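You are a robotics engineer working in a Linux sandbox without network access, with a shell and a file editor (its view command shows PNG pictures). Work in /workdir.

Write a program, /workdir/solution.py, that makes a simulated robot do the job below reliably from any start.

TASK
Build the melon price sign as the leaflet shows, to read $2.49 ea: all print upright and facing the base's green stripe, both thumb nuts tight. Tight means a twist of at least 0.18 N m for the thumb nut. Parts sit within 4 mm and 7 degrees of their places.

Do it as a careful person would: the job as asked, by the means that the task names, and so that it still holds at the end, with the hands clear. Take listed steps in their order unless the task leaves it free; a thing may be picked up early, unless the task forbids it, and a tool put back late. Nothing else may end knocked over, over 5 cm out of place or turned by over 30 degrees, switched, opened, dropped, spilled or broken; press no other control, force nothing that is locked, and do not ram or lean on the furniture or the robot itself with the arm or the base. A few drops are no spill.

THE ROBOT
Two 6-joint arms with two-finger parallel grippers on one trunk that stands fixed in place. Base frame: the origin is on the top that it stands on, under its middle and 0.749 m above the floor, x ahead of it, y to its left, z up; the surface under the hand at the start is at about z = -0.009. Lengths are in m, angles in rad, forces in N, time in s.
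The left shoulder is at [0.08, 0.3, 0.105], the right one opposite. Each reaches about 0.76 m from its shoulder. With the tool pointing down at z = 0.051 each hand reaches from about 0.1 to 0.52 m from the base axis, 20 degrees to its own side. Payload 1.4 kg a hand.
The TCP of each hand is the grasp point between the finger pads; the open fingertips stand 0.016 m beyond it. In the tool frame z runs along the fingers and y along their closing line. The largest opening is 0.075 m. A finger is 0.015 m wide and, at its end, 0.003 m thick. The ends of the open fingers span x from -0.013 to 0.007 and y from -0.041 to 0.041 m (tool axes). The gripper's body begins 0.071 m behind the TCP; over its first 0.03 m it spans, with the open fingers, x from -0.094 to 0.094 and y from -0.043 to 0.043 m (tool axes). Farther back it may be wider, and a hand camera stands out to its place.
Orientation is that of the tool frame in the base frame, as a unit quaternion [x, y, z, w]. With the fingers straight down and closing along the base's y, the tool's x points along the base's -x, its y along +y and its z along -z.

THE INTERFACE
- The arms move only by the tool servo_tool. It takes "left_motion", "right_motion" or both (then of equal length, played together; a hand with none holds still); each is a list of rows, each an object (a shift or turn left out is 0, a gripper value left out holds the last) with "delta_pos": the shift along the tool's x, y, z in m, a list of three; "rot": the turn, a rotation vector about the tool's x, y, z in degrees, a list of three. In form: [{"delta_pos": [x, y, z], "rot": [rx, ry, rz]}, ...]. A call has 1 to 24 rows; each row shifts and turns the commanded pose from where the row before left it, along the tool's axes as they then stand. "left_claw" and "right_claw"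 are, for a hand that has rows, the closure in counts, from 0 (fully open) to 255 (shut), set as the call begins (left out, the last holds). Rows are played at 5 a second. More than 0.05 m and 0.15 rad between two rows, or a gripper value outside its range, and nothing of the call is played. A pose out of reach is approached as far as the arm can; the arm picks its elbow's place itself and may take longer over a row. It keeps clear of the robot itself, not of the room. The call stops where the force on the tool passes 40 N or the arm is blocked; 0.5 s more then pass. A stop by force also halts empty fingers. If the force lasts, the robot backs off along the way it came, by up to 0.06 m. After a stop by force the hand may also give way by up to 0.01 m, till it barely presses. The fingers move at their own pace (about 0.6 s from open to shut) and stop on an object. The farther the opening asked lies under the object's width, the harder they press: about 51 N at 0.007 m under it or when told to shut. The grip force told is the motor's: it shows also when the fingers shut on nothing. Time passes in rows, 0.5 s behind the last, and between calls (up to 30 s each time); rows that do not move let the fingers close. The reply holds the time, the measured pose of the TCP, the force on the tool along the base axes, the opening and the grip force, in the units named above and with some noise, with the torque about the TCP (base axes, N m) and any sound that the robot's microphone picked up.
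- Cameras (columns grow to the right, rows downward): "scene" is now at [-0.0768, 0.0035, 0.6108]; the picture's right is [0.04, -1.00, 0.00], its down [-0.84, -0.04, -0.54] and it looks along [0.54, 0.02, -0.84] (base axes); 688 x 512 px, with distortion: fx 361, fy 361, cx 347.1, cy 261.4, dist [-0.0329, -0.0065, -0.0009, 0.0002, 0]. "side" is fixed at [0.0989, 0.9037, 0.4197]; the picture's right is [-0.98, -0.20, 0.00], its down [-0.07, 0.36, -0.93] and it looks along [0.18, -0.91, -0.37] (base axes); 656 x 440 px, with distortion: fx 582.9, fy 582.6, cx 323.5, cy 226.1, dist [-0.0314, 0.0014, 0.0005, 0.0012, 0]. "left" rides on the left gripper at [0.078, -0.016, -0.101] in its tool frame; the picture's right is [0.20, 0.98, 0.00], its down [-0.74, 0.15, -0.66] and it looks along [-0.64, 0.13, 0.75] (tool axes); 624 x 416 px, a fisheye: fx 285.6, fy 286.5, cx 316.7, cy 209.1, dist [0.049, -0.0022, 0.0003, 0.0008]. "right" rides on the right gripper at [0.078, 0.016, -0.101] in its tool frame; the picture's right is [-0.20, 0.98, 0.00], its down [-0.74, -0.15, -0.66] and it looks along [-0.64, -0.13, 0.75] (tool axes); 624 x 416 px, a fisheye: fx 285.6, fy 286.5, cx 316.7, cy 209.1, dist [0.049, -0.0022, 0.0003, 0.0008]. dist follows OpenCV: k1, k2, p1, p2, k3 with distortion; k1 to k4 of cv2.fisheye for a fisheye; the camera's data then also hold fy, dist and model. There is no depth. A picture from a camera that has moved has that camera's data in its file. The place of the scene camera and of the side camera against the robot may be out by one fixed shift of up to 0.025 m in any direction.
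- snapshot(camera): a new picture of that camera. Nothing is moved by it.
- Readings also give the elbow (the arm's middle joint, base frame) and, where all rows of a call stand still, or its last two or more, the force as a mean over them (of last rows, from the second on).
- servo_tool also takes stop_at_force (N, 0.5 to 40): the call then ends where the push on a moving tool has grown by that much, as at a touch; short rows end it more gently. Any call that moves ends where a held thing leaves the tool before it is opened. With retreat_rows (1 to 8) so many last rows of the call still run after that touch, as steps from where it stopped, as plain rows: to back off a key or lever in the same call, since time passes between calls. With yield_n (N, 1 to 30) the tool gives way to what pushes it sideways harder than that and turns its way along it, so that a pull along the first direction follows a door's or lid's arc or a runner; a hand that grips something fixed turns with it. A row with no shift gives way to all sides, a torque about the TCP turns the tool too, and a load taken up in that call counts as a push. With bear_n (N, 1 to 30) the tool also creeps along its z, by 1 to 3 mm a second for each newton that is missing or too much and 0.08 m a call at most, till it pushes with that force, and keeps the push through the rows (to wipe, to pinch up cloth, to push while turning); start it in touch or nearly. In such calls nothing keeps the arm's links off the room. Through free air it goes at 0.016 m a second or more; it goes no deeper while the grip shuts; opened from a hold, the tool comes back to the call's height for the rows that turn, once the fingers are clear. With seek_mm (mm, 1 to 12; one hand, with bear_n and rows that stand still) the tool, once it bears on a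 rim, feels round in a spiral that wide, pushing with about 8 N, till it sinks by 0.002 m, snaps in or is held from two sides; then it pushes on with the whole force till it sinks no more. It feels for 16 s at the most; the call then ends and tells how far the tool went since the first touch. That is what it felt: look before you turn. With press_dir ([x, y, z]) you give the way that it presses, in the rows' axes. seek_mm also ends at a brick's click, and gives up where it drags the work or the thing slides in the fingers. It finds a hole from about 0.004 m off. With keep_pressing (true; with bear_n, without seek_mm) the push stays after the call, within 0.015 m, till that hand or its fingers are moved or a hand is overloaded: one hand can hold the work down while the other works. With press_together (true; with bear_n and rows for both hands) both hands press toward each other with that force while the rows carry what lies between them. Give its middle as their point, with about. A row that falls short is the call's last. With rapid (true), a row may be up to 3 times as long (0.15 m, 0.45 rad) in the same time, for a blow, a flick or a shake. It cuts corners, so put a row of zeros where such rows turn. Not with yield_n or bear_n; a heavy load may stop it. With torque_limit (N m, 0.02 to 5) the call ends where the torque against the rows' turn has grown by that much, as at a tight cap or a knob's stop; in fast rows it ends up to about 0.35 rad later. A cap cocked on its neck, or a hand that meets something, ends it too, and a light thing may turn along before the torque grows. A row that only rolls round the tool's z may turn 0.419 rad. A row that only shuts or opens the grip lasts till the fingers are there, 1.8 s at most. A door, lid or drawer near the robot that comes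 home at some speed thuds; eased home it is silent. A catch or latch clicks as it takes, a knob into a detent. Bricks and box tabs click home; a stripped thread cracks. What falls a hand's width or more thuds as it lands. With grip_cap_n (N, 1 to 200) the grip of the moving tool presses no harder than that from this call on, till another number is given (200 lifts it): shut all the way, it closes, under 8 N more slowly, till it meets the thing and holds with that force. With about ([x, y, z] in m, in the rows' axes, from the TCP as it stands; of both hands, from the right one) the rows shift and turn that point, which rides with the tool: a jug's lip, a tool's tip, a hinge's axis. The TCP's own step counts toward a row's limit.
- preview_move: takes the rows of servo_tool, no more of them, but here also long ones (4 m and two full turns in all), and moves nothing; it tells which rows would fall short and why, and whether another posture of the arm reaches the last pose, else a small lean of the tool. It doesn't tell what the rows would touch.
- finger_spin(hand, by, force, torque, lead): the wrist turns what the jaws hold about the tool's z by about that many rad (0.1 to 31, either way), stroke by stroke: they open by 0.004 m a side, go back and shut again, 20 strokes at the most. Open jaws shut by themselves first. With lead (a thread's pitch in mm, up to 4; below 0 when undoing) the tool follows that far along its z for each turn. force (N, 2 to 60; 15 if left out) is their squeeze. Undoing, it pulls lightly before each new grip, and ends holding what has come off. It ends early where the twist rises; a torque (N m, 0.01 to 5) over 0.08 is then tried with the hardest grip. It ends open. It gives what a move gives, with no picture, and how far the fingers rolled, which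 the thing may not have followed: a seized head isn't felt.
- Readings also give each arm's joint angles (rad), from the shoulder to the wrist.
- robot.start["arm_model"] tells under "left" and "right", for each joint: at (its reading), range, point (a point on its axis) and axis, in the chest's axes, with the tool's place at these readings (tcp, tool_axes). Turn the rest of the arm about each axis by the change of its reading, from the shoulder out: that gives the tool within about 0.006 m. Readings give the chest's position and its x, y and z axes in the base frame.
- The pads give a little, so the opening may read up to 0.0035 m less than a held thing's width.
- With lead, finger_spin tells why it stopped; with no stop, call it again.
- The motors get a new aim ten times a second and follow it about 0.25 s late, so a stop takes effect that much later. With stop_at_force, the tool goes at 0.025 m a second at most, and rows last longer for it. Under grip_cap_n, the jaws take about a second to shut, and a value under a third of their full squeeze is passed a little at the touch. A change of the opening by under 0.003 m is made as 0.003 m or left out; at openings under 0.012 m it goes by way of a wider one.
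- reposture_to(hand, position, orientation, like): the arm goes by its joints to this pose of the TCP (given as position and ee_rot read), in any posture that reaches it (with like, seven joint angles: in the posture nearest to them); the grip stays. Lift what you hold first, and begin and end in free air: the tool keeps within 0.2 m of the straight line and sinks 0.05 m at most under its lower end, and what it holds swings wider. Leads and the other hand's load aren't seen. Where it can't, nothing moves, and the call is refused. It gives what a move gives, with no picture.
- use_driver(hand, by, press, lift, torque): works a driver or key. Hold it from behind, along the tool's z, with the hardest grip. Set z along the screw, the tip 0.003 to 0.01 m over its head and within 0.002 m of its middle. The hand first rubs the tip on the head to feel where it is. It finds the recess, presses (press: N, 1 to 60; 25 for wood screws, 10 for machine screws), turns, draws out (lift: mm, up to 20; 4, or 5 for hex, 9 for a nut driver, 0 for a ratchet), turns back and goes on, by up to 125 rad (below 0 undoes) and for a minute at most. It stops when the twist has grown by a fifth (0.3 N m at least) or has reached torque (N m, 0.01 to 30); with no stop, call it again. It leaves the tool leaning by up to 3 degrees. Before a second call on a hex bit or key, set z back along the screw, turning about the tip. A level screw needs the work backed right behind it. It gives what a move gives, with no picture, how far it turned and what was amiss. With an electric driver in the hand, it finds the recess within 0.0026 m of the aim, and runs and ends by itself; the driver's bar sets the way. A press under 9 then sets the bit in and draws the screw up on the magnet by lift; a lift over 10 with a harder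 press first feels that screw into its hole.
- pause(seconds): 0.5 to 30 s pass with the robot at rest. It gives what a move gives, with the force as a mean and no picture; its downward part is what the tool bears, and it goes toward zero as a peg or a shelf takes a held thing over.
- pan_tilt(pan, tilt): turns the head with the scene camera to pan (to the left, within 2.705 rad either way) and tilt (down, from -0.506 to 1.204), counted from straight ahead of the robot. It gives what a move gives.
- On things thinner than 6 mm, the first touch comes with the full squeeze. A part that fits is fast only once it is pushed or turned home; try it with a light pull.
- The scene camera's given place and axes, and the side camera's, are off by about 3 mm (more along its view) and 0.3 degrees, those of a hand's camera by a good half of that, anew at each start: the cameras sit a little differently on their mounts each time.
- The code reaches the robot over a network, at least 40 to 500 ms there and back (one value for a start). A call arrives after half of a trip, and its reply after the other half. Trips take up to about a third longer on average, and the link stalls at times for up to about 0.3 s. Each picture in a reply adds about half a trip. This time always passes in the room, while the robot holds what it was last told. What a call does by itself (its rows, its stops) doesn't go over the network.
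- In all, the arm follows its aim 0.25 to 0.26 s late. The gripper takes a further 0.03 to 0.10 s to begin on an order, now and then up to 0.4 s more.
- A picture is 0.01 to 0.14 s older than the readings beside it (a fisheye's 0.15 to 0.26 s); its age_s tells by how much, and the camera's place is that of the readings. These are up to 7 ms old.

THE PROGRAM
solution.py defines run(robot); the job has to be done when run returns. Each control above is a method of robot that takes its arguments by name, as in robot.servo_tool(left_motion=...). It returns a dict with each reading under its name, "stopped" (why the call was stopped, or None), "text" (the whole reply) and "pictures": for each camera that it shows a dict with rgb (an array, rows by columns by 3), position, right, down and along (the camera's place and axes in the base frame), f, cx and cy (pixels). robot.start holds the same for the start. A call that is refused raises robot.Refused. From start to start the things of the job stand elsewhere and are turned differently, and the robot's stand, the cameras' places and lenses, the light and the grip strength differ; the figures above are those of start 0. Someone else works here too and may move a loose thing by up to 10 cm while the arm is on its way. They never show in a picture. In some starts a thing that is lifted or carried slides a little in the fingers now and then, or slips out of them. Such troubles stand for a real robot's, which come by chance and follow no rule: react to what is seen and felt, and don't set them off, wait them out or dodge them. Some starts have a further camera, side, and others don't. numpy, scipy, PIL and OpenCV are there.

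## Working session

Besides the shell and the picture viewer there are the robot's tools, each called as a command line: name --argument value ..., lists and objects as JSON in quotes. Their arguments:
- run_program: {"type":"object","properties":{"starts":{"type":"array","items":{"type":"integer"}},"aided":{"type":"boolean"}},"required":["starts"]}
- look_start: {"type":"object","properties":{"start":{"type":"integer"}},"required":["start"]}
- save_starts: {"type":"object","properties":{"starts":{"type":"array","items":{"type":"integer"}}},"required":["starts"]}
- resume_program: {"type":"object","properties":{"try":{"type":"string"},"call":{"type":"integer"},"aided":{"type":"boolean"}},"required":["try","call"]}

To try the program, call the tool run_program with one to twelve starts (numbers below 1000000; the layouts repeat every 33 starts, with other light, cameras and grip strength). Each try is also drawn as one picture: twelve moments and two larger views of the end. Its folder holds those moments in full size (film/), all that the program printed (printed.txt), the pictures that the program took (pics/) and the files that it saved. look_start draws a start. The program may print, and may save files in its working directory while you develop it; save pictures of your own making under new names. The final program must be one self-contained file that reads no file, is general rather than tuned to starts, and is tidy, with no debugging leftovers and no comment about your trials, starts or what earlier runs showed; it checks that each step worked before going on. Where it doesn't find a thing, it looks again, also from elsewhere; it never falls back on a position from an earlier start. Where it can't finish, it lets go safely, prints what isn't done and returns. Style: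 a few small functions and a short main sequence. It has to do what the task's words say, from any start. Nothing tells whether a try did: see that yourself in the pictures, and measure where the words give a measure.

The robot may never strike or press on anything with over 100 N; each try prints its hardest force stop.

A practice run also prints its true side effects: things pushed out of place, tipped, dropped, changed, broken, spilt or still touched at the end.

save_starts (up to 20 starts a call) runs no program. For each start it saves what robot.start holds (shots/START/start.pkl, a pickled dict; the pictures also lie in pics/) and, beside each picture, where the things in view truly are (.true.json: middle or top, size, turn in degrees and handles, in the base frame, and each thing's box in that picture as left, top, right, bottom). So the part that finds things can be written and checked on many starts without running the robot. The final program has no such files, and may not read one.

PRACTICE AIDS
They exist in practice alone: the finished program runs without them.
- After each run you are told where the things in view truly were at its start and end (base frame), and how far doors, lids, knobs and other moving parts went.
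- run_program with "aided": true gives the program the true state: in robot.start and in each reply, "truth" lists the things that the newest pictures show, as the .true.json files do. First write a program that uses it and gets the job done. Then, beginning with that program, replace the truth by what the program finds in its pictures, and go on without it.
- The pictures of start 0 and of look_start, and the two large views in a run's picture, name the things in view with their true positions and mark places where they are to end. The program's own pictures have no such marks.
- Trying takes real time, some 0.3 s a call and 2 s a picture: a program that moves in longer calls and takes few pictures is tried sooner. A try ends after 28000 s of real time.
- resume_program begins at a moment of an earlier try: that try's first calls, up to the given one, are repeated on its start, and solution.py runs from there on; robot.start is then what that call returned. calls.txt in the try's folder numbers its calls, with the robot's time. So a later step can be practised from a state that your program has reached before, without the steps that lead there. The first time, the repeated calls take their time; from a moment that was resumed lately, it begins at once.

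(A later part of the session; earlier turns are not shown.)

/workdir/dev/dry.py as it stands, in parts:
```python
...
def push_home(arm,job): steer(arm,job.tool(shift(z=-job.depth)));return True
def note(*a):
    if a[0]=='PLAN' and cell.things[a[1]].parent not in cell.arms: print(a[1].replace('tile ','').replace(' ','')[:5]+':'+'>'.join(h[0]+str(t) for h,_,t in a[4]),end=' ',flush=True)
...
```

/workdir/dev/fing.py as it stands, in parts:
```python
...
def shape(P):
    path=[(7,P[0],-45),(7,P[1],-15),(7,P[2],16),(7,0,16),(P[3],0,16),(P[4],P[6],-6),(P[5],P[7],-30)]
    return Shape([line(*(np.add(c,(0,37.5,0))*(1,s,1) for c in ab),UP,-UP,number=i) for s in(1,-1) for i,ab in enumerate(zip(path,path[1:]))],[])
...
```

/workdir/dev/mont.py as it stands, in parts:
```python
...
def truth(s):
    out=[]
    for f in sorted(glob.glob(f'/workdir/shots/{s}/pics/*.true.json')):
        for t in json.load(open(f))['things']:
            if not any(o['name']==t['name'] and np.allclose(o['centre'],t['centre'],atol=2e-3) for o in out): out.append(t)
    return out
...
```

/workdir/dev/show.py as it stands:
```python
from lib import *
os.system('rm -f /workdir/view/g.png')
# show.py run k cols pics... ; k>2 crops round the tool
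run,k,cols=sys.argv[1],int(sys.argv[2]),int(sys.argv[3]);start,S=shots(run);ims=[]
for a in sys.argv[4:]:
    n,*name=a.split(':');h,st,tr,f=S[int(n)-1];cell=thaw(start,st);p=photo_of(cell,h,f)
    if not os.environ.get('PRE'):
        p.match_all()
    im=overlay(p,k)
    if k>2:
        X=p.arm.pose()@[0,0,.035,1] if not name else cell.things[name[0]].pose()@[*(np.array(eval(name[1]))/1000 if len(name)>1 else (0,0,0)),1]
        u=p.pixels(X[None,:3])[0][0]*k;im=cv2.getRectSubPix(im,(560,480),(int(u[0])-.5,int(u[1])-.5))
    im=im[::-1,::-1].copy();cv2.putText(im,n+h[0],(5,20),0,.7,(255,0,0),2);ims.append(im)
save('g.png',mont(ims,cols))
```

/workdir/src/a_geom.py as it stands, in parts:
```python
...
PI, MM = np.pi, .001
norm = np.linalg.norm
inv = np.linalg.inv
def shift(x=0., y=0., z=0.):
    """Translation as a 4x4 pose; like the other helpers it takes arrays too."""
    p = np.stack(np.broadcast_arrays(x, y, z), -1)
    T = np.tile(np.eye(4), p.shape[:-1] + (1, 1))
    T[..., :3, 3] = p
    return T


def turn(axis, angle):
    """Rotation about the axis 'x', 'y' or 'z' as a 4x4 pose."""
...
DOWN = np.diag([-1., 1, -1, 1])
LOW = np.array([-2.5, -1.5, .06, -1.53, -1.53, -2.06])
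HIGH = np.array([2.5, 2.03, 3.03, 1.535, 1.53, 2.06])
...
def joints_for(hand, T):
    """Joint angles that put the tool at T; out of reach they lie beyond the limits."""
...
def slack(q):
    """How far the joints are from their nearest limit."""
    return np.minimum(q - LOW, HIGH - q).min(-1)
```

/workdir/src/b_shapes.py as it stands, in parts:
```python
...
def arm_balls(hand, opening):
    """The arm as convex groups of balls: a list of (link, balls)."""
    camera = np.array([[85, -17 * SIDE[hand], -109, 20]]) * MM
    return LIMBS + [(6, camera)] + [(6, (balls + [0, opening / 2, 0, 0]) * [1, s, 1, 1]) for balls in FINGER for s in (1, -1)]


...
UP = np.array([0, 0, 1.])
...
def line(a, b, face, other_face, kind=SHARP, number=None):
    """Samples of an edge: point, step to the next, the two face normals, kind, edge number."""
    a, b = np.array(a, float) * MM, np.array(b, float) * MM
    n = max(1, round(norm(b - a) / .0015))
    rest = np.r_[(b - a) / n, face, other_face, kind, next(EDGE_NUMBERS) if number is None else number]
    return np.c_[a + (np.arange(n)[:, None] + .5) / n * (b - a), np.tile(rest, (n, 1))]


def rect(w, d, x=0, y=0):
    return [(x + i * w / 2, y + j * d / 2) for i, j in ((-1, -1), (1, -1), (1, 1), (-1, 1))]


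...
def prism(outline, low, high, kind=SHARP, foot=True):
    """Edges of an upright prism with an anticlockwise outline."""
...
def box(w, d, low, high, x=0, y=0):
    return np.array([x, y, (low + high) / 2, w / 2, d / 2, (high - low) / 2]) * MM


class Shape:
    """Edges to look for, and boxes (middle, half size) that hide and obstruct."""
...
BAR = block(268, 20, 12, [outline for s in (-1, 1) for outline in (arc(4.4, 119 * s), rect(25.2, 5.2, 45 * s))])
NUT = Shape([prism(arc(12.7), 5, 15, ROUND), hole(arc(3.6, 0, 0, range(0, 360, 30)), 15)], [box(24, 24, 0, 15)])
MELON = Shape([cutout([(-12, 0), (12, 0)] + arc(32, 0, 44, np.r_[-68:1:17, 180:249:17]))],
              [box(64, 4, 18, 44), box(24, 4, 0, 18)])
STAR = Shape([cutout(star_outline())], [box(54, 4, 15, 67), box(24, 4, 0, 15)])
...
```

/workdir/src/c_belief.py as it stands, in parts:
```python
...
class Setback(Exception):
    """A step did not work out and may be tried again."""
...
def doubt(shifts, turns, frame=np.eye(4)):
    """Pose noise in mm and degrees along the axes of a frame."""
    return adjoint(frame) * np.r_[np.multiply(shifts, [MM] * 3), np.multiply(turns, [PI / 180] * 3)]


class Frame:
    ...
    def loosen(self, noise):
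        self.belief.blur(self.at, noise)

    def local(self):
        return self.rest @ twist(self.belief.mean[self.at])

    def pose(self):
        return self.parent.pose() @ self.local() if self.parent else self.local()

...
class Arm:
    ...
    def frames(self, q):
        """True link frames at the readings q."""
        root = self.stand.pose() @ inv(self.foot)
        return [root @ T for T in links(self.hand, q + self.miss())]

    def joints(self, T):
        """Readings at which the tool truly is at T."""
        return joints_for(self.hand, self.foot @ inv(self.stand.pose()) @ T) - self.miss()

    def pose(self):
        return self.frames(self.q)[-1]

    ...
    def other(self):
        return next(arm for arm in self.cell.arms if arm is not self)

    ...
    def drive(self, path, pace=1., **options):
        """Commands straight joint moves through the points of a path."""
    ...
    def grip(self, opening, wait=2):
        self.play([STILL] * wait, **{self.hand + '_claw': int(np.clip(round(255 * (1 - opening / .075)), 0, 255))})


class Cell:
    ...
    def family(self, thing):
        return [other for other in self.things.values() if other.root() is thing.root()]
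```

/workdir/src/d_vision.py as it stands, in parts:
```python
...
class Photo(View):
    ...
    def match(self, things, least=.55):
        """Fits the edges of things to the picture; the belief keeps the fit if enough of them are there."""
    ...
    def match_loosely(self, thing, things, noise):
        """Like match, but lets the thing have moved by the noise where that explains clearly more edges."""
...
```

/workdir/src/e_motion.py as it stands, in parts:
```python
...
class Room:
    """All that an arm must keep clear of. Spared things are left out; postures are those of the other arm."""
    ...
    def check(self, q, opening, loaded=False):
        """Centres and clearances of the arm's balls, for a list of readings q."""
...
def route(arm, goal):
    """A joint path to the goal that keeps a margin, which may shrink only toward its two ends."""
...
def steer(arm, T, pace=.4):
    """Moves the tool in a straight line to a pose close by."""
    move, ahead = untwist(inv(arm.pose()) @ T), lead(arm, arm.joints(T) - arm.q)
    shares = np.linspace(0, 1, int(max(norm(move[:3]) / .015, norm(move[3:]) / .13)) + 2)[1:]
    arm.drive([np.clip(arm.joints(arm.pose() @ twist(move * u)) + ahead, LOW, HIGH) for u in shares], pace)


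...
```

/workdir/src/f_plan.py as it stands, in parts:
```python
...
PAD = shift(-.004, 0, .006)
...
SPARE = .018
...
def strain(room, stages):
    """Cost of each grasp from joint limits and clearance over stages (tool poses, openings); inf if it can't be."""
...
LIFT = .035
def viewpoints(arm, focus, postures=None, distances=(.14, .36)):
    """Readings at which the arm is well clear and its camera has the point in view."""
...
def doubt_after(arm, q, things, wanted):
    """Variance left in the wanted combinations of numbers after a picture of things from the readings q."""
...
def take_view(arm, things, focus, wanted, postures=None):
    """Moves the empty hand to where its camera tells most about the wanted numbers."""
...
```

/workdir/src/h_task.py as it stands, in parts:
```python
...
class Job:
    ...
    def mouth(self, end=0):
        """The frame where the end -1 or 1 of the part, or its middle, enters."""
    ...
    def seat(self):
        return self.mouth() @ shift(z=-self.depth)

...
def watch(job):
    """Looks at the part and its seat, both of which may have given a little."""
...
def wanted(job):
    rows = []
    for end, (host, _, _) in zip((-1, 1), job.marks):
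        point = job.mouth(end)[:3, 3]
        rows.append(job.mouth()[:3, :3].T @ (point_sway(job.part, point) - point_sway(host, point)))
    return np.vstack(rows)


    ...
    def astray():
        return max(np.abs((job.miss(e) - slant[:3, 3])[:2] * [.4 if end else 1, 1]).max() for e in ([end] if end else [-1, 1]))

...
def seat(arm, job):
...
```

View /workdir/view/g.png

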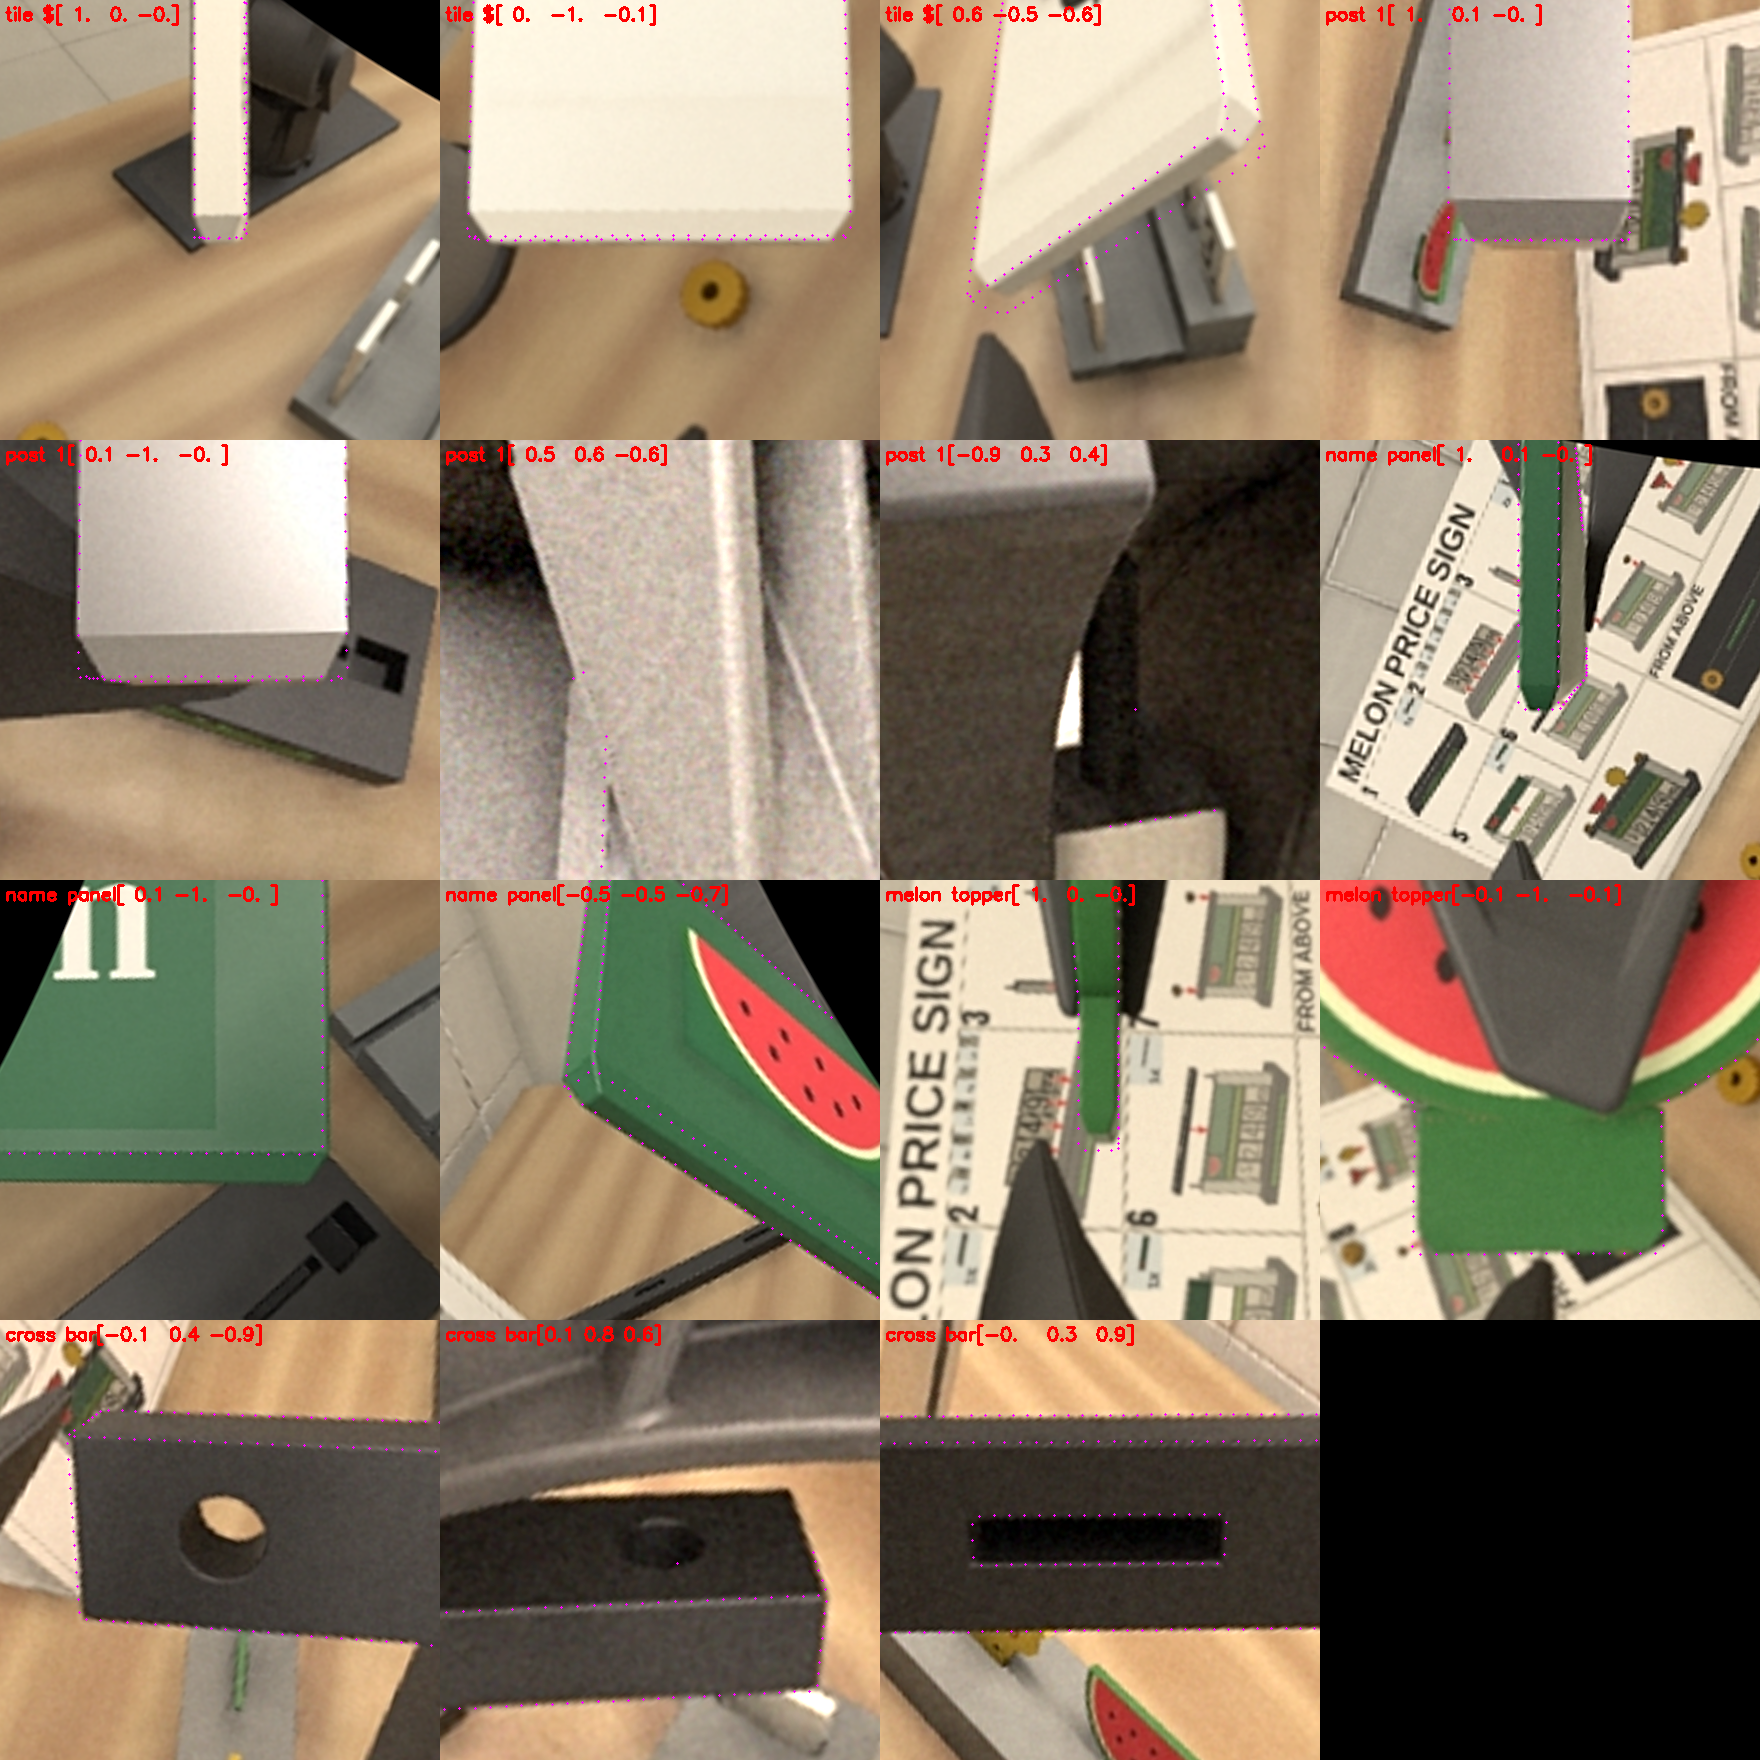

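```bash
cd /workdir/dev && python3 show.py 014_start3 5 3 "17:nut 1" "18:nut 1" "19:nut 1"; python3 -c "
from lib import *
for t in truth(3): print(t['name'],t['size'],t.get('foot_top_z'))
" | sort -u
```

```text
cross bar [0.268, 0.02, 0.012] [-0.005, 0.007]
dollar tile [0.037, 0.005, 0.068] [0.001, 0.069]
each tile [0.037, 0.005, 0.068] [0.033, 0.101]
five tile [0.037, 0.005, 0.068] [0.033, 0.101]
four tile [0.037, 0.005, 0.068] [0.033, 0.101]
grooved post [0.024, 0.018, 0.166] [0.0, 0.166]
melon topper [0.064, 0.004, 0.044] [0.01, 0.054]
name panel [0.22, 0.004, 0.047] [-0.001, 0.046]
nine tile [0.037, 0.005, 0.068] [0.001, 0.069]
origin strip [0.22, 0.004, 0.018] [0.003, 0.021]
sign base [0.274, 0.09, 0.024] [-0.005, 0.019]
star topper [0.056, 0.004, 0.067] [0.01, 0.077]
thumb nut [0.026, 0.026, 0.015] [-0.005, 0.01]
two tile [0.037, 0.005, 0.068] [0.001, 0.069]
```

View /workdir/view/g.png

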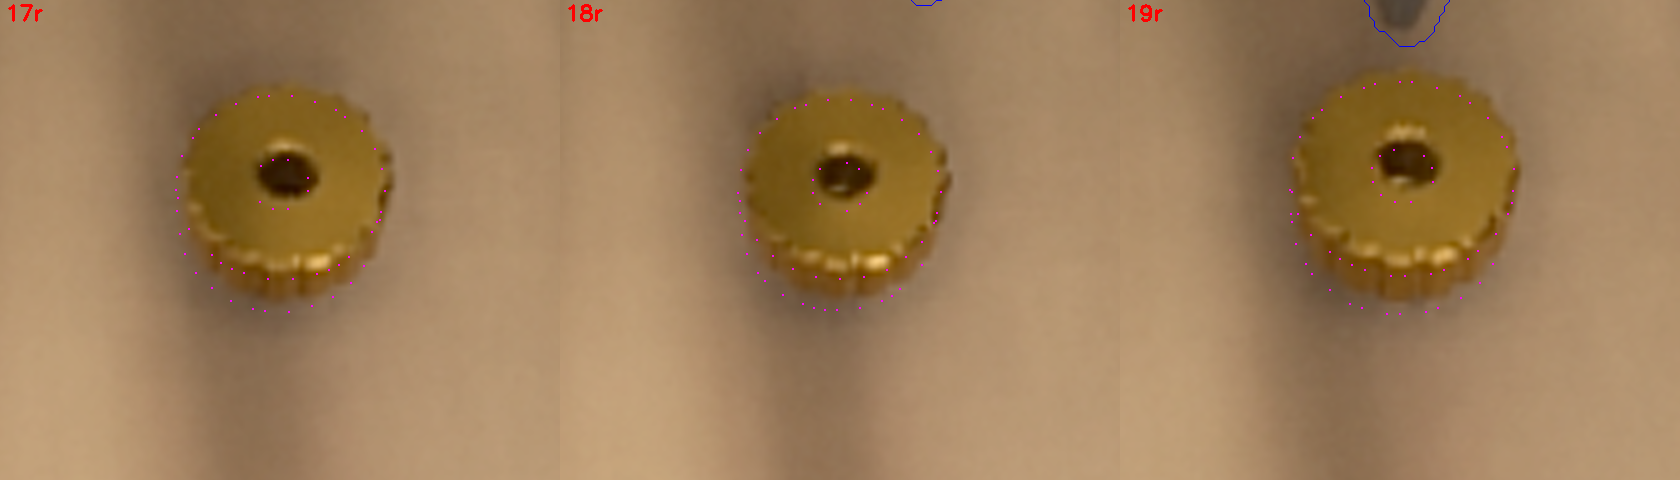

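```bash
cd /workdir/dev && cat > n1.py <<'E'
from lib import *
az=np.radians(np.arange(-180,180,3))
print('radius/tilt: azimuth span (deg) with slack>.05, at pad z=.166 / .186')
for r in np.arange(.16,.62,.03):
    o=''
    for t in (0,10,20,25,30,35,45,60):
        o+=' | %2d:'%t
        for z in(.166,.186):
            T=shift(.06+r,.3,z)@turn('z',az)@turn('y',-np.radians(t))@DOWN@inv(PAD);o+=' %3d'%(3*np.sum(slack(joints_for('left',T))>.05))
        T=shift(.06+r,.3,.166)@turn('z',az)@turn('y',np.radians(t))@DOWN@inv(PAD);o+=' (%3d)'%(3*np.sum(slack(joints_for('left',T))>.05))
    print('%.2f'%r,o)
for n in range(33):
    b=[t for t in truth(n) if t['name']=='sign base'][0];B=shift(*b['centre'])@turn('z',np.radians(b['yaw']))
    print(n,[[round(float(np.hypot(*((B@[x,0,0,1])[:2]-[.06,s*.3]))),2) for s in(1,-1)] for x in(-.119,.119)],end='; ')
E
python3 n1.py
```

```text
radius/tilt: azimuth span (deg) with slack>.05, at pad z=.166 / .186
0.16  |  0:   0   0 (  0) | 10:  99   0 (  0) | 20: 117  87 (  0) | 25: 117  93 (  0) | 30: 111  93 (  0) | 35: 111  93 (  0) | 45:  93  81 (  0) | 60:  63  57 (  0)
0.19  |  0:   0   0 (  0) | 10: 129  57 (  0) | 20: 141 111 ( 36) | 25: 135 117 ( 48) | 30: 135 117 ( 54) | 35: 129 117 ( 54) | 45: 117 105 ( 60) | 60:  99  93 ( 60)
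0.22  |  0:   0   0 (  0) | 10: 147  87 ( 36) | 20: 153 123 ( 60) | 25: 147 129 ( 66) | 30: 147 129 ( 66) | 35: 141 129 ( 72) | 45: 135 123 ( 72) | 60: 117 111 ( 66)
0.25  |  0:   0   0 (  0) | 10: 159  99 ( 60) | 20: 159 135 ( 66) | 25: 159 135 ( 72) | 30: 153 135 ( 78) | 35: 153 135 ( 72) | 45: 141 135 ( 72) | 60: 129 123 ( 66)
0.28  |  0:   0   0 (  0) | 10: 159  99 ( 60) | 20: 159 135 ( 72) | 25: 159 141 ( 72) | 30: 159 141 ( 72) | 35: 153 141 ( 72) | 45: 147 141 ( 72) | 60: 141 135 ( 66)
0.31  |  0:   0   0 (  0) | 10: 153  87 ( 54) | 20: 159 135 ( 66) | 25: 159 141 ( 66) | 30: 159 141 ( 72) | 35: 159 147 ( 66) | 45: 153 141 ( 72) | 60: 141 135 ( 60)
0.34  |  0:   0   0 (  0) | 10: 129  45 ( 42) | 20: 153 129 ( 54) | 25: 153 135 ( 60) | 30: 153 141 ( 60) | 35: 153 141 ( 66) | 45: 153 147 ( 66) | 60: 147 141 ( 60)
0.37  |  0:   0   0 (  0) | 10:  93   0 ( 30) | 20: 141 117 ( 48) | 25: 147 129 ( 54) | 30: 153 135 ( 60) | 35: 153 141 ( 60) | 45: 153 141 ( 60) | 60: 147 141 ( 54)
0.40  |  0:   0   0 (  0) | 10:   0   0 ( 12) | 20: 129  99 ( 42) | 25: 135 117 ( 42) | 30: 141 129 ( 48) | 35: 147 135 ( 48) | 45: 147 141 ( 54) | 60: 147 141 ( 48)
0.43  |  0:   0   0 (  0) | 10:   0   0 (  0) | 20: 105  69 ( 24) | 25: 123 105 ( 36) | 30: 135 117 ( 42) | 35: 141 129 ( 42) | 45: 147 135 ( 48) | 60: 147 141 ( 42)
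0.46  |  0:   0   0 (  0) | 10:   0   0 (  0) | 20:  69   0 ( 12) | 25: 105  81 ( 18) | 30: 117 105 ( 30) | 35: 129 117 ( 36) | 45: 141 129 ( 42) | 60: 147 141 ( 36)
0.49  |  0:   0   0 (  0) | 10:   0   0 (  0) | 20:   0   0 (  0) | 25:  69   0 (  6) | 30:  99  75 ( 18) | 35: 111  99 ( 24) | 45: 129 123 ( 30) | 60: 141 135 ( 30)
0.52  |  0:   0   0 (  0) | 10:   0   0 (  0) | 20:   0   0 (  0) | 25:   0   0 (  0) | 30:  57  39 (  6) | 35:  87  69 ( 12) | 45: 117 105 ( 24) | 60: 135 129 ( 24)
0.55  |  0:   0   0 (  0) | 10:   0   0 (  0) | 20:   0   0 (  0) | 25:  27   0 (  0) | 30:  69  57 (  0) | 35:  93  81 (  0) | 45: 111 105 ( 12) | 60: 129 129 ( 18)
0.58  |  0:   0   0 (  0) | 10:   0   0 (  0) | 20:   0   0 (  0) | 25:  51  27 (  0) | 30:  81  69 (  0) | 35:  99  93 (  0) | 45: 117 111 (  0) | 60: 135 129 ( 12)
0.61  |  0:   0   0 (  0) | 10:   0   0 (  0) | 20:   0   0 (  0) | 25:  69  51 (  0) | 30:  93  81 (  0) | 35: 105  99 (  0) | 45: 123 117 (  6) | 60: 135 135 ( 12)
0 [[0.48, 0.28], [0.31, 0.48]]; 1 [[0.25, 0.5], [0.45, 0.33]]; 2 [[0.45, 0.35], [0.67, 0.3]]; 3 [[0.68, 0.22], [0.45, 0.29]]; 4 [[0.67, 0.16], [0.43, 0.22]]; 5 [[0.18, 0.45], [0.4, 0.21]]; 6 [[0.51, 0.24], [0.3, 0.41]]; 7 [[0.5, 0.51], [0.35, 0.34]]; 8 [[0.38, 0.33], [0.6, 0.21]]; 9 [[0.41, 0.26], [0.64, 0.15]]; 10 [[0.52, 0.18], [0.37, 0.4]]; 11 [[0.55, 0.14], [0.61, 0.38]]; 12 [[0.69, 0.25], [0.46, 0.29]]; 13 [[0.65, 0.47], [0.66, 0.26]]; 14 [[0.66, 0.13], [0.46, 0.26]]; 15 [[0.36, 0.39], [0.58, 0.28]]; 16 [[0.46, 0.29], [0.68, 0.23]]; 17 [[0.5, 0.22], [0.31, 0.42]]; 18 [[0.65, 0.14], [0.49, 0.31]]; 19 [[0.21, 0.62], [0.35, 0.42]]; 20 [[0.35, 0.45], [0.51, 0.25]]; 21 [[0.45, 0.31], [0.66, 0.22]]; 22 [[0.51, 0.55], [0.34, 0.38]]; 23 [[0.13, 0.62], [0.27, 0.4]]; 24 [[0.36, 0.37], [0.22, 0.58]];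 25 [[0.41, 0.66], [0.19, 0.53]]; 26 [[0.31, 0.49], [0.49, 0.31]]; 27 [[0.65, 0.17], [0.44, 0.27]]; 28 [[0.27, 0.52], [0.51, 0.54]]; 29 [[0.5, 0.24], [0.31, 0.43]]; 30 [[0.38, 0.4], [0.54, 0.19]]; 31 [[0.29, 0.56], [0.43, 0.36]]; 32 [[0.47, 0.28], [0.69, 0.23]]; 
```

```bash
cd /workdir && ./ed <<'E'
@@ a sub
-1.5, .06, -1.53
==
-1.5, .3, -1.53
@@ b sub
def hole(
==
def tapered(w, d, h, lead_in):
    """Edges of a block whose foot narrows by lead_in: in width, in depth, and over what height."""
    dx, dy, rise = lead_in
    upper, lower = np.c_[rect(w, d), [rise] * 4], np.c_[rect(w - 2 * dx, d - 2 * dy), [0] * 4]
    sides = np.array([(0, -1, 0), (1, 0, 0), (0, 1, 0), (-1, 0, 0)])
    slopes = sides - np.outer([dy, dx, dy, dx], UP) / rise
    return np.vstack([prism(rect(w, d), rise, h, foot=False)] + [
        edge for i in range(4) for edge in (line(upper[i], upper[i - 3], sides[i], slopes[i]),
                                            line(lower[i], lower[i - 3], slopes[i], -UP))])


def hole(
@@ b span
def block(
==
def post_shape
==
def block(w, d, h, holes=()):
    return Shape([prism(rect(w, d), 0, h)] + [hole(outline, h) for outline in holes], [box(w, d, 0, h)])


def plate(w, d, h):
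    return Shape([tapered(w, d, h, (2, d / 4, 3))], [box(w, d, 0, h)])


@@ b sub
lower = prism(rect(24, 18), 0, 76.5)
==
lower = tapered(24, 18, 76.5, (2.5, 2.5, 5))
@@ b sub
TILE = block(37, 5, 68)
POST = post_shape()
STRIP = block(220.5, 4, 17.6)
PANEL = block(220.5, 4, 47)
==
TILE = plate(37, 5, 68)
POST = post_shape()
STRIP = plate(220.4, 4, 18)
PANEL = plate(220.4, 4, 47)
@@ d sub
widest = min(36, 3 * np.percentile(norm(H @ root, axis=1), 90) + 1)
==
widest = min(36, 3 * np.percentile(norm(H @ root, axis=1), 90) + 3)
@@ d sub
missing = (1 - share) * count * (1.3 if handicap else 1) + handicap
==
missing = (1 - share + .04 * handicap) * count + handicap
@@ d sub
            if missing < 4 or count < 25:
==
            if share > .85 or count < 25:
@@ d sub
                self.match(self.cell.family(thing))
==
                thing.loosen(doubt([.2, .2, 0], [0, 0, .03]))
                self.match_loosely(thing, self.cell.family(thing), doubt([4, 4, 0], [0, 0, 2]))
@@ f span
def handling_cost(
==
def meeting_places
==
def handling_cost(arm, part, way, back, poses, widths):
    """Cost of each grasp for moving the part along a way of poses; the open hand must go back from the first."""
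    tools = way[0] @ poses
    stages = [(T @ poses, widths) for T in way] + [(tools @ shift(z=-z), widths + SPARE) for z in (0, back)]
    return strain(Room(arm, [part], postures=[]), stages) + np.arccos(np.clip(-tools[:, 2, 2], -1, 1)) ** 2


@@ f sub
job.seat() @ turn('z', a), job.depth + job.rise, poses, widths) + costs
                       for a in job.turns])
==
job.way() @ turn('z', a), .016, poses, widths) + costs for a in job.turns])
@@ f sub
part.pose(), LIFT, poses
==
shift(z=np.array([0, LIFT])) @ part.pose(), .04, poses
@@ f span
    choices = viewpoints(arm, focus, postures)[:60]
==
def point_sway
==
    choices = viewpoints(arm, focus, postures)
    eyes = (arm.frames(choices)[-1] @ arm.camera.local())[:, :3, 3] - focus
    choices = choices[eyes[:, 2] > .3 * norm(eyes, axis=1)][:60]
    arm.grip(.075, wait=1)
    for q in sorted(choices, key=lambda q: doubt_after(arm, q, things, wanted))[:4]:
        path = route(arm, q)
        if path:
            follow(arm, path)
            return True
    return False


@@ f sub
    """Moves the empty hand to where its camera tells most about the wanted numbers."""
==
    """Moves the empty hand to where its camera tells most about the wanted numbers, if it can get there."""
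@@ f sub
random, count = arm.cell.random, 6000
==
random, count = arm.cell.random, 9000
@@ f sub
distances=(.14, .36)
==
distances=(.14, .4)
@@ e span
    raise Setback(f'no free way
==
def lead(
==
    return []


def follow(arm, path):
    arm.bias *= .3
    arm.drive(path[:-1] + [np.clip(path[-1] + lead(arm, path[-1] - [arm.q, *path][-2]), LOW, HIGH)])


def travel(arm, q):
    path = route(arm, np.clip(q, LOW, HIGH))
    if not path:
        raise Setback(f'no free way for the {arm.hand} arm')
    follow(arm, path)


@@ h span
def let_go(
==
def fetch
==
def let_go(arm):
    arm.grip(arm.opening + SPARE, wait=3)
    way_back = arm.pose() @ shift(z=-np.linspace(.01, .04, 7))
    steer(arm, way_back[max(np.sum(slack(arm.joints(way_back)) > 0) - 1, 0)])


@@ h sub
    if abs(arm.opening - width + .001) > .003:
==
    note('GRIP', arm.opening * 1000)
    if not max(.001, width - .006) < arm.opening < width + .002:
@@ h sub
    def foot(self
==
    def way(self):
        """Poses that the hand has to take the part through."""
        swings = [turn('z', a) @ shift(z=z) for a in (-.6, .6) for z in (0, self.depth)] * (self.part.shape is NUT)
        return self.seat() @ np.array([np.eye(4), shift(z=self.depth + self.rise)] + swings)

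    def foot(self
@@ h all
< .0005
==
< .0006
@@ h sub
        watch(job)
        if astray() < .0006:
==
        watch(job)
        if astray() < .0008:
@@ h span
    take_view(arm.other(), things
==
def enter(
==
    if take_view(arm.other(), things, job.mouth()[:3, 3], wanted(job) * np.tile([.7, 1, .5], 2)[:, None], postures):
        job.cameras.append(arm.other())


@@ h sub
MM, .011,
==
MM, .011, rise=.014,
E
cd dev; sed -i 's/^def note(\*a):/align_cameras=None\ndef note(*a):/' dry.py; (python3 dry.py "[4,8,14,18,22,24,2]" > /tmp/dry0.txt 2>&1 &) ; python3 dry.py "[9,11,13,15,21,23,25]" > /tmp/dry1.txt 2>&1; sleep 20; cat /tmp/dry0.txt /tmp/dry1.txt
```

```text
4 $:r-5 2.:r-15 4:l-15>r-120>l-35 9:l5>r-98>l-25 ea:l-10>r-120>l-20 post1:r-40>l-160>r-20 post2:l-20 origi:r15>l-82>r-68>l-30 
   !! origin strip no free way for the left arm ['seat', 'bring', 'travel']
namep:r35>l-53 cross:r-5>l-82 
   !! nut 1 no grasp for the nut 1 ['fetch', 'plan', 'plan']
nut2:r-10 melon:l-35 start:l-53 
   !! star topper no free way for the left arm ['seat', 'bring', 'travel']
sim 993 s, cpu 37 s
8 $:l-15 2.:r-10 4:r-20 9:r-25 ea:r-25 post1:l-20 post2:r-35>l-140>r-15 origi:r30 
   !! origin strip no free way for the right arm ['fetch', 'pick', 'travel']
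namep:r35 cross:r35 nut1:r-10 nut2:r-10 
   !! nut 2 no grasp for the nut 2 ['fetch', 'plan', 'plan']
melon:l-15>r-160>l-35 start:l-10>r-120>l-30 
   !! star topper no free way for the left arm ['fetch', 'hand_over', 'travel']
sim 781 s, cpu 36 s
14 $:r-5 2.:r-15>l-140>r-10 4:r-15>l-120>r-15 9:r-15>l-120>r-10 ea:l0>r-120>l-25 
   !! post 1 no grasp for the post 1 ['fetch', 'plan', 'plan']
post2:l-30 origi:r-20 namep:r-30 
   !! cross bar no grasp for the cross bar ['fetch', 'plan', 'plan']

   !! nut 1 no grasp for the nut 1 ['fetch', 'plan', 'plan']

   !! nut 2 no grasp for the nut 2 ['fetch', 'plan', 'plan']

   !! melon topper no grasp for the melon topper ['fetch', 'plan', 'plan']
start:l-15>r-120>l-45 sim 758 s, cpu 28 s
18 $:r-5 2.:r10 4:r-15>l120>r-10 9:r-10>l-120>r-15 ea:r-15>l-120>r-5 post1:r-45>l-140>r-25 post2:r-30 origi:r20>l180>r-25 namep:r-20 cross:r35 
   !! nut 1 no grasp for the nut 1 ['fetch', 'plan', 'plan']
nut2:r-10 
   !! nut 2 no grasp for the nut 2 ['fetch', 'plan', 'plan']
melon:r0>l-140>r-25 start:r-15>l-140>r-30 sim 1031 s, cpu 40 s
22 $:l-25 2.:r-25 4:r-35 9:l-15 ea:l-15 post1:l-53 post2:l25 origi:r35>l-45 namep:r-35 cross:r30>l-53 
   !! nut 1 no grasp for the nut 1 ['fetch', 'plan', 'plan']
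nut2:l-10 melon:l-5>r-160>l-35 start:l-53>r-75 sim 811 s, cpu 27 s
24 $:l-10 2.:l-10 4:l-10 9:l-10 ea:l-15 post1:l-20 post2:l-15 origi:l10 
   !! origin strip no free way for the left arm ['fetch', 'pick', 'travel']
namep:r5>l-98>r-30 
   !! name panel no free way for the left arm ['fetch', 'hand_over', 'travel']
cross:r35>l-45 
   !! nut 1 no grasp for the nut 1 ['fetch', 'plan', 'plan']
nut2:l-10 melon:l-25 start:l30>r160>l-53 sim 738 s, cpu 34 s
2 $:r-15 2.:r-15 4:r-15 9:r-20 ea:r-15 post1:l-25 post2:r40 origi:r35 namep:r0>l180>r-35 cross:r-5>l-82 
   !! nut 1 no grasp for the nut 1 ['fetch', 'plan', 'plan']
nut2:r-10 
   !! nut 2 no grasp for the nut 2 ['fetch', 'plan', 'plan']

   !! melon topper no grasp for the melon topper ['fetch', 'plan', 'plan']
start:l-45>r-160>l-68 sim 801 s, cpu 34 s
9 $:r-10 2.:r-15 4:r-20 9:r-15 ea:r-20 post1:l-20 post2:l-20>r-160>l-60 
   !! post 2 no free way for the left arm ['seat', 'bring', 'travel']
origi:r25 namep:r5>l180>r-30 cross:r35>l-53 nut1:r-10 
   !! nut 2 no grasp for the nut 2 ['fetch', 'plan', 'plan']
melon:l-40>r180>l-53 
   !! melon topper no free way for the left arm ['seat', 'bring', 'travel']
start:l-30>r-140>l-35 sim 866 s, cpu 31 s
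11 $:r-20>l-140>r-10 2.:r-5>l-140>r-5 4:r-20>l-160>r0 9:r-20>l-140>r-5 ea:r-15>l-120>r-10 post1:l30>r-140>l-40 post2:r-45 origi:r-15 namep:r-20 cross:r-10 
   !! nut 1 no grasp for the nut 1 ['fetch', 'plan', 'plan']

   !! nut 2 no grasp for the nut 2 ['fetch', 'plan', 'plan']
melon:r-25 start:r-45 sim 966 s, cpu 45 s
13 $:r-20 2.:r-15 4:r-10 9:r-10 ea:r-10 post1:r-35 post2:r35>l-140>r-25 origi:r10>l-140>r-20 namep:r-10>l140>r-25 
   !! cross bar no grasp for the cross bar ['fetch', 'plan', 'plan']

   !! nut 1 no grasp for the nut 1 ['fetch', 'plan', 'plan']
nut2:r-10 melon:r-25 start:r-25 sim 789 s, cpu 26 s
15 $:l-15 2.:r-15 4:l-20 9:r-45 ea:r-40 post1:l-20 post2:l0>r-140>l-45 
   !! origin strip no grasp for the origin strip ['fetch', 'plan', 'plan']
namep:r20 cross:r35 
   !! nut 1 no grasp for the nut 1 ['fetch', 'plan', 'plan']
nut2:r-10 
   !! nut 2 no grasp for the nut 2 ['fetch', 'plan', 'plan']
melon:l-15>r160>l-45 start:l0>r-120>l-30 sim 771 s, cpu 35 s
21 $:r-10 2.:r-10 4:r-15 9:r-15 ea:r-20 post1:l-30 post2:r-40>l-140>r-25 
   !! post 2 no free way for the right arm ['fetch', 'hand_over', 'travel']
origi:r30 namep:r30 cross:r35 nut1:r-10 
   !! nut 1 no grasp for the nut 1 ['fetch', 'plan', 'plan']
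nut2:r-10 
   !! nut 2 no grasp for the nut 2 ['fetch', 'plan', 'plan']
melon:r35 
   !! star topper no grasp for the star topper ['fetch', 'plan', 'plan']
sim 715 s, cpu 34 s
23 $:l-5 2.:l5 4:l5 9:l0>r-160>l-20 ea:l-40>r-160>l-5 post1:l-25 post2:l-40 origi:l0>r-160>l-25 namep:r-30 cross:l-10>r-82 
   !! nut 1 no grasp for the nut 1 ['fetch', 'plan', 'plan']

   !! nut 2 no grasp for the nut 2 ['fetch', 'plan', 'plan']
melon:r-45 start:r-68 sim 816 s, cpu 29 s
25 $:l-10 2.:l-10 4:l-10 9:l-10 ea:l-10 post1:l-20 post2:l-10>r-120>l-20 origi:l0>r-140>l-15 namep:l-5>r-120>l-20 cross:l-10 
   !! nut 1 no grasp for the nut 1 ['fetch', 'plan', 'plan']
nut2:l-10 melon:l5>r140>l-25 start:l0>r120>l-25 sim 939 s, cpu 38 s
```

```bash
cd /workdir && ./ed <<'E'
@@ f span
PAD = 
==
def grasps_of
==
PAD = shift(z=.009)
STANDOFF = shift(z=-.04)
SPARE = .018
GRIP_SPOTS = {
    TILE: [(0, 54, 0), (-7, 55, .4), (7, 55, .4), (0, 34, 1), (0, 17, 1)],
    POST: [(0, 125, .2), (0, 95, 0), (0, 60, .2), (0, 25, 1)],
    STRIP: [(x, z, .5 * (x == 0) + (z > 11)) for x in (-45, 0, 45) for z in (11, 15)],
    PANEL: [(x, z, .5 * (x == 0) + (z > 26)) for x in (-45, 0, 45) for z in (26, 37)],
    BAR: [(0, 10.5, 0), (0, 13, .3), (-50, 12, .8), (50, 12, .8)],
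    NUT: [(0, 11, 0), (0, 13, .2)],
    MELON: [(0, 28, 0), (-20, 34, 1), (20, 34, 1), (0, 12, 1)],
    STAR: [(0, 40, 0), (-15, 40, .7), (15, 40, .7), (0, 52, .3), (0, 24, .3), (0, 13, 1)]}


@@ dry.py sub
            print('\n   !!',job.part.name,e,
==
            tb=e.__traceback__
            while tb.tb_next: tb=tb.tb_next
            L=tb.tb_frame.f_locals;info=''
            if 'begin' in L: info=[[sorted(set(np.degrees(np.arctan2(L['poses'][np.isfinite(c),2,0],-L['poses'][np.isfinite(c),2,2])).round().astype(int).tolist())) for c in L[k]] for k in('begin','finish')];info=[[x[:1]+x[-1:] for x in y] for y in info]
            if 'path' in L:
                a=L['arm'];g=Room(a).check(np.array([a.q,L['q']]),a.opening,True)[1];info=a.q,L['q'],g.min(1)*1000,g.argmin(1),g.shape[1]
            print('\n   !!',job.part.name,e,info,
E
cd dev; (python3 dry.py "[4,8,14,18,22,24,2]" > /tmp/dry0.txt 2>&1 &) ; python3 dry.py "[9,11,13,15,21,23,25]" > /tmp/dry1.txt 2>&1; sleep 20; cat /tmp/dry0.txt /tmp/dry1.txt | grep -o "^[0-9]* \|!!.*\|nut[^ ]*" | sed "s/array//g; s/\['fetch', 'plan', 'plan'\]//" | grep -v "^ *$" | tr '\n' ' ' | sed 's/!!/\n!!/g'; python3 -c "
from lib import *
print(np.cumsum([len(b) for l,b in arm_balls('left',0)[1:]]))"
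```

```text
4  
!! tile 2. no free way for the left arm (([-0.9, -0.8,  2.6, -0.5, -0.5, -1.4]), ([-1.3,  0.9,  0.5,  1. , -0.1, -0.1]), ([75.4, -5. ]), ([14, 11]), 97) ['seat', 'bring', 'travel'] 
!! origin strip no free way for the right arm (([-0. , -0.6,  1.4,  1.5, -0. , -1.2]), ([ 0. , -0.7,  2.6, -0.7,  0.8, -1.6]), ([45.2,  9. ]), ([14, 42]), 77) ['fetch', 'hand_over', 'travel'] 
!! nut 1 no grasp for the nut 1 [[[-45, 35], []], [[-90, -90], [-45, -15]]]  nut2:r-15 
!! star topper no free way for the left arm (([-0.5,  0.3,  1.7,  0.6, -0.8, -0.9]), ([-1.3,  0.7,  0.6,  0.9, -0.1, -0.1]), ([ 25.1, -12. ]), ([81, 17]), 96) ['seat', 'bring', 'travel'] 8  nut1:r-15 nut2:r-20 
!! melon topper no hand can seat the melon topper  ['fetch'] 14  
!! tile $ no grasp for the tile $ [[[], [-5, -5]], [[-60, -53], [-20, 20]]]  
!! post 1 no free way for the left arm (([-1. , -0.6,  2.4, -0.7,  0.7,  0.2]), ([-1.2,  0.9,  0.6,  0.5, -0.6, -0.2]), ([68.9, -8.1]), ([14, 11]), 152) ['seat', 'bring', 'travel'] nut1:r-25 nut2:r-20 18  nut1:r-25 nut2:r-15 22  nut1:l-35 nut2:l-15 24  
!! origin strip no free way for the left arm (([-0.3, -0.3,  2. ,  1.2,  0.1,  0.3]), ([-1.4,  0.4,  1.6,  1.3,  0. , -0.2]), ([-1. , 30.5]), ([43, 39]), 77) ['fetch', 'pick', 'travel'] 
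!! name panel no free way for the left arm (([-0. , -0.6,  1.5,  1.5,  0. ,  0. ]), ([-0.4, -0.7,  2.3,  0.3, -0.5,  1.6]), ([45.4,  9. ]), ([14, 29]), 77) ['fetch', 'hand_over', 'travel'] nut1:r-20 nut2:l-15 2  nut1:r-20 nut2:r-15 
!! melon topper no grasp for the melon topper [[[-45, -30], []], [[], []]]  9  
!! post 2 no free way for the left arm (([-0.9, -0.7,  2.2,  0.1,  0.7,  0.7]), ([-1.3,  0.8,  0.6,  0.7, -0.2, -0.1]), ([ 77.3, -21.9]), ([14, 11]), 152) ['seat', 'bring', 'travel'] nut1:r-15 nut2:r-25 11  nut1:r-25 nut2:r-20 13  
!! origin strip no free way for the left arm (([ 0. , -0.6,  1.5,  1.5,  0. , -1.5]), ([-1.3, -0.3,  2.6, -1.1,  0.5, -1.3]), ([45.2,  9. ]), ([14, 45]), 77) ['fetch', 'hand_over', 'travel'] nut1:r-45 nut2:r-15 
!! star topper no hand can seat the star topper  ['fetch'] 15  
!! origin strip no grasp for the origin strip [[[], []], [[-45, -20], [-45, 35]]]  nut1:r-45 nut2:r-15 21  nut1:r-15 nut2:r-15 
!! melon topper no grasp for the melon topper [[[-45, -40], [-60, 53]], [[], []]]  23  nut1:l-25 nut2:r-20 25  nut1:l-45 nut2:l-20 [ 5  9 13 15 21 24 25 38 51 64 77]
```

```bash
cd /workdir && sed -n 1,75p src/f_plan.py
```

```text
# ---------------------------------------------------------------- choosing grasps

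PAD = shift(z=.009)
STANDOFF = shift(z=-.04)
SPARE = .018
GRIP_SPOTS = {
    TILE: [(0, 54, 0), (-7, 55, .4), (7, 55, .4), (0, 34, 1), (0, 17, 1)],
    POST: [(0, 125, .2), (0, 95, 0), (0, 60, .2), (0, 25, 1)],
    STRIP: [(x, z, .5 * (x == 0) + (z > 11)) for x in (-45, 0, 45) for z in (11, 15)],
    PANEL: [(x, z, .5 * (x == 0) + (z > 26)) for x in (-45, 0, 45) for z in (26, 37)],
    BAR: [(0, 10.5, 0), (0, 13, .3), (-50, 12, .8), (50, 12, .8)],
    NUT: [(0, 11, 0), (0, 13, .2)],
    MELON: [(0, 28, 0), (-20, 34, 1), (20, 34, 1), (0, 12, 1)],
    STAR: [(0, 40, 0), (-15, 40, .7), (15, 40, .7), (0, 52, .3), (0, 24, .3), (0, 13, 1)]}


def grasps_of(shape):
    """Tool poses in the part's frame, with the gripped width and a cost for each."""
    faces = [(np.eye(4), shape.size[1])]
    faces += [(turn('z', PI / 2), shape.size[0])] * (shape is POST)
    faces += [(turn('z', a), shape.size[0]) for a in np.radians(range(20, 180, 20))] * (shape is NUT)
    found = [(shift(z=z * MM) @ face @ shift(x * MM) @ turn('z', flip) @ turn('y', tilt) @ DOWN @ inv(PAD), width, cost)
             for x, z, cost in GRIP_SPOTS[shape] for face, width in faces for flip in (0, PI)
             for tilt in np.radians(np.r_[-45:46:5, 52.5:100:7.5, -52.5:-100:-7.5, 120:241:20])]
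    poses, widths, costs = map(np.array, zip(*found))
    body = np.vstack([balls for link, balls in arm_balls('left', 0)[:-4] if link == 6])
    outside = np.abs(apply(poses, body[:, :3])[:, :, None] - shape.boxes[:, :3]) - shape.boxes[:, 3:]
    fits = (norm(np.maximum(outside, 0), axis=-1).min(-1) - body[:, 3]).min(-1) > .004
    return poses[fits], widths[fits], costs[fits]


def strain(room, stages):
    """Cost of each grasp from joint limits and clearance over stages (tool poses, openings); inf if it can't be."""
    joints = [room.arm.joints(tools) for tools, _ in stages]
    spare = np.min([slack(q) for q in joints], 0)
    cost = np.where(spare > .035, (np.maximum(.2 - spare, 0) / .1) ** 2, np.inf)
    cost += (np.maximum(np.abs(joints[0][:, 4]) - .8, 0) / .4) ** 2 + (np.maximum(.8 - joints[0][:, 2], 0) / .3) ** 2
    gap = np.full(len(cost), .008)
    for q, (_, openings) in zip(joints, stages):
        for opening in np.unique(openings):
            some = np.isfinite(cost) & (openings == opening) & (gap > .001)
            gap[some] = np.minimum(gap[some], room.clearance(q[some], opening))
    return np.where(gap > .001, cost + ((.008 - gap) / .004) ** 2, np.inf)


def handling_cost(arm, part, way, back, poses, widths):
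    """Cost of each grasp for moving the part along a way of poses; the open hand must go back from the first."""
    tools = way[0] @ poses
    stages = [(T @ poses, widths) for T in way] + [(tools @ shift(z=-z), widths + SPARE) for z in (0, back)]
    return strain(Room(arm, [part], postures=[]), stages) + np.arccos(np.clip(-tools[:, 2, 2], -1, 1)) ** 2


def meeting_places(cell):
    """Poses between the arms at which a part might change hands."""
    places = shift(*cell.random.uniform([.24, -.08, .2], [.4, .08, .38], (700, 3)).T)
    places[:, :3, :3] = Rotation.random(700, random_state=1).as_matrix()
    return places


def hand_over_costs(arms, poses, widths, places):
    """Cost of a hand-over between each left and each right grasp, and the joint slack of each at each place."""
    hands, spare = [], []
    for arm, tools, width in zip(arms, poses, widths):
        balls = np.array([np.vstack([b for link, b in arm_balls(arm.hand, w + .004) if link == 6]) for w in width])
        hands.append((apply(tools, balls[..., :3]), balls[0, :, 3] + .25 * np.maximum(-balls[0, :, 2], 0)))
        q = arm.joints(places @ tools[:, None])
        spare.append(np.minimum(slack(q), np.minimum(1.4 - np.abs(q[..., 4]), q[..., 2] - .5)))
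    gap = np.array([ball_gaps(*hands[1], centres, hands[0][1]).min(1) for centres in hands[0][0]])
    chances = (spare[0] > .2).astype(float) @ (spare[1] > .2).T
    cost = 5 + (np.maximum(.02 - gap, 0) / .007) ** 2 + 10 / (chances + 1)
    return np.where((gap > .005) & (chances > 3), cost, np.inf), spare
```

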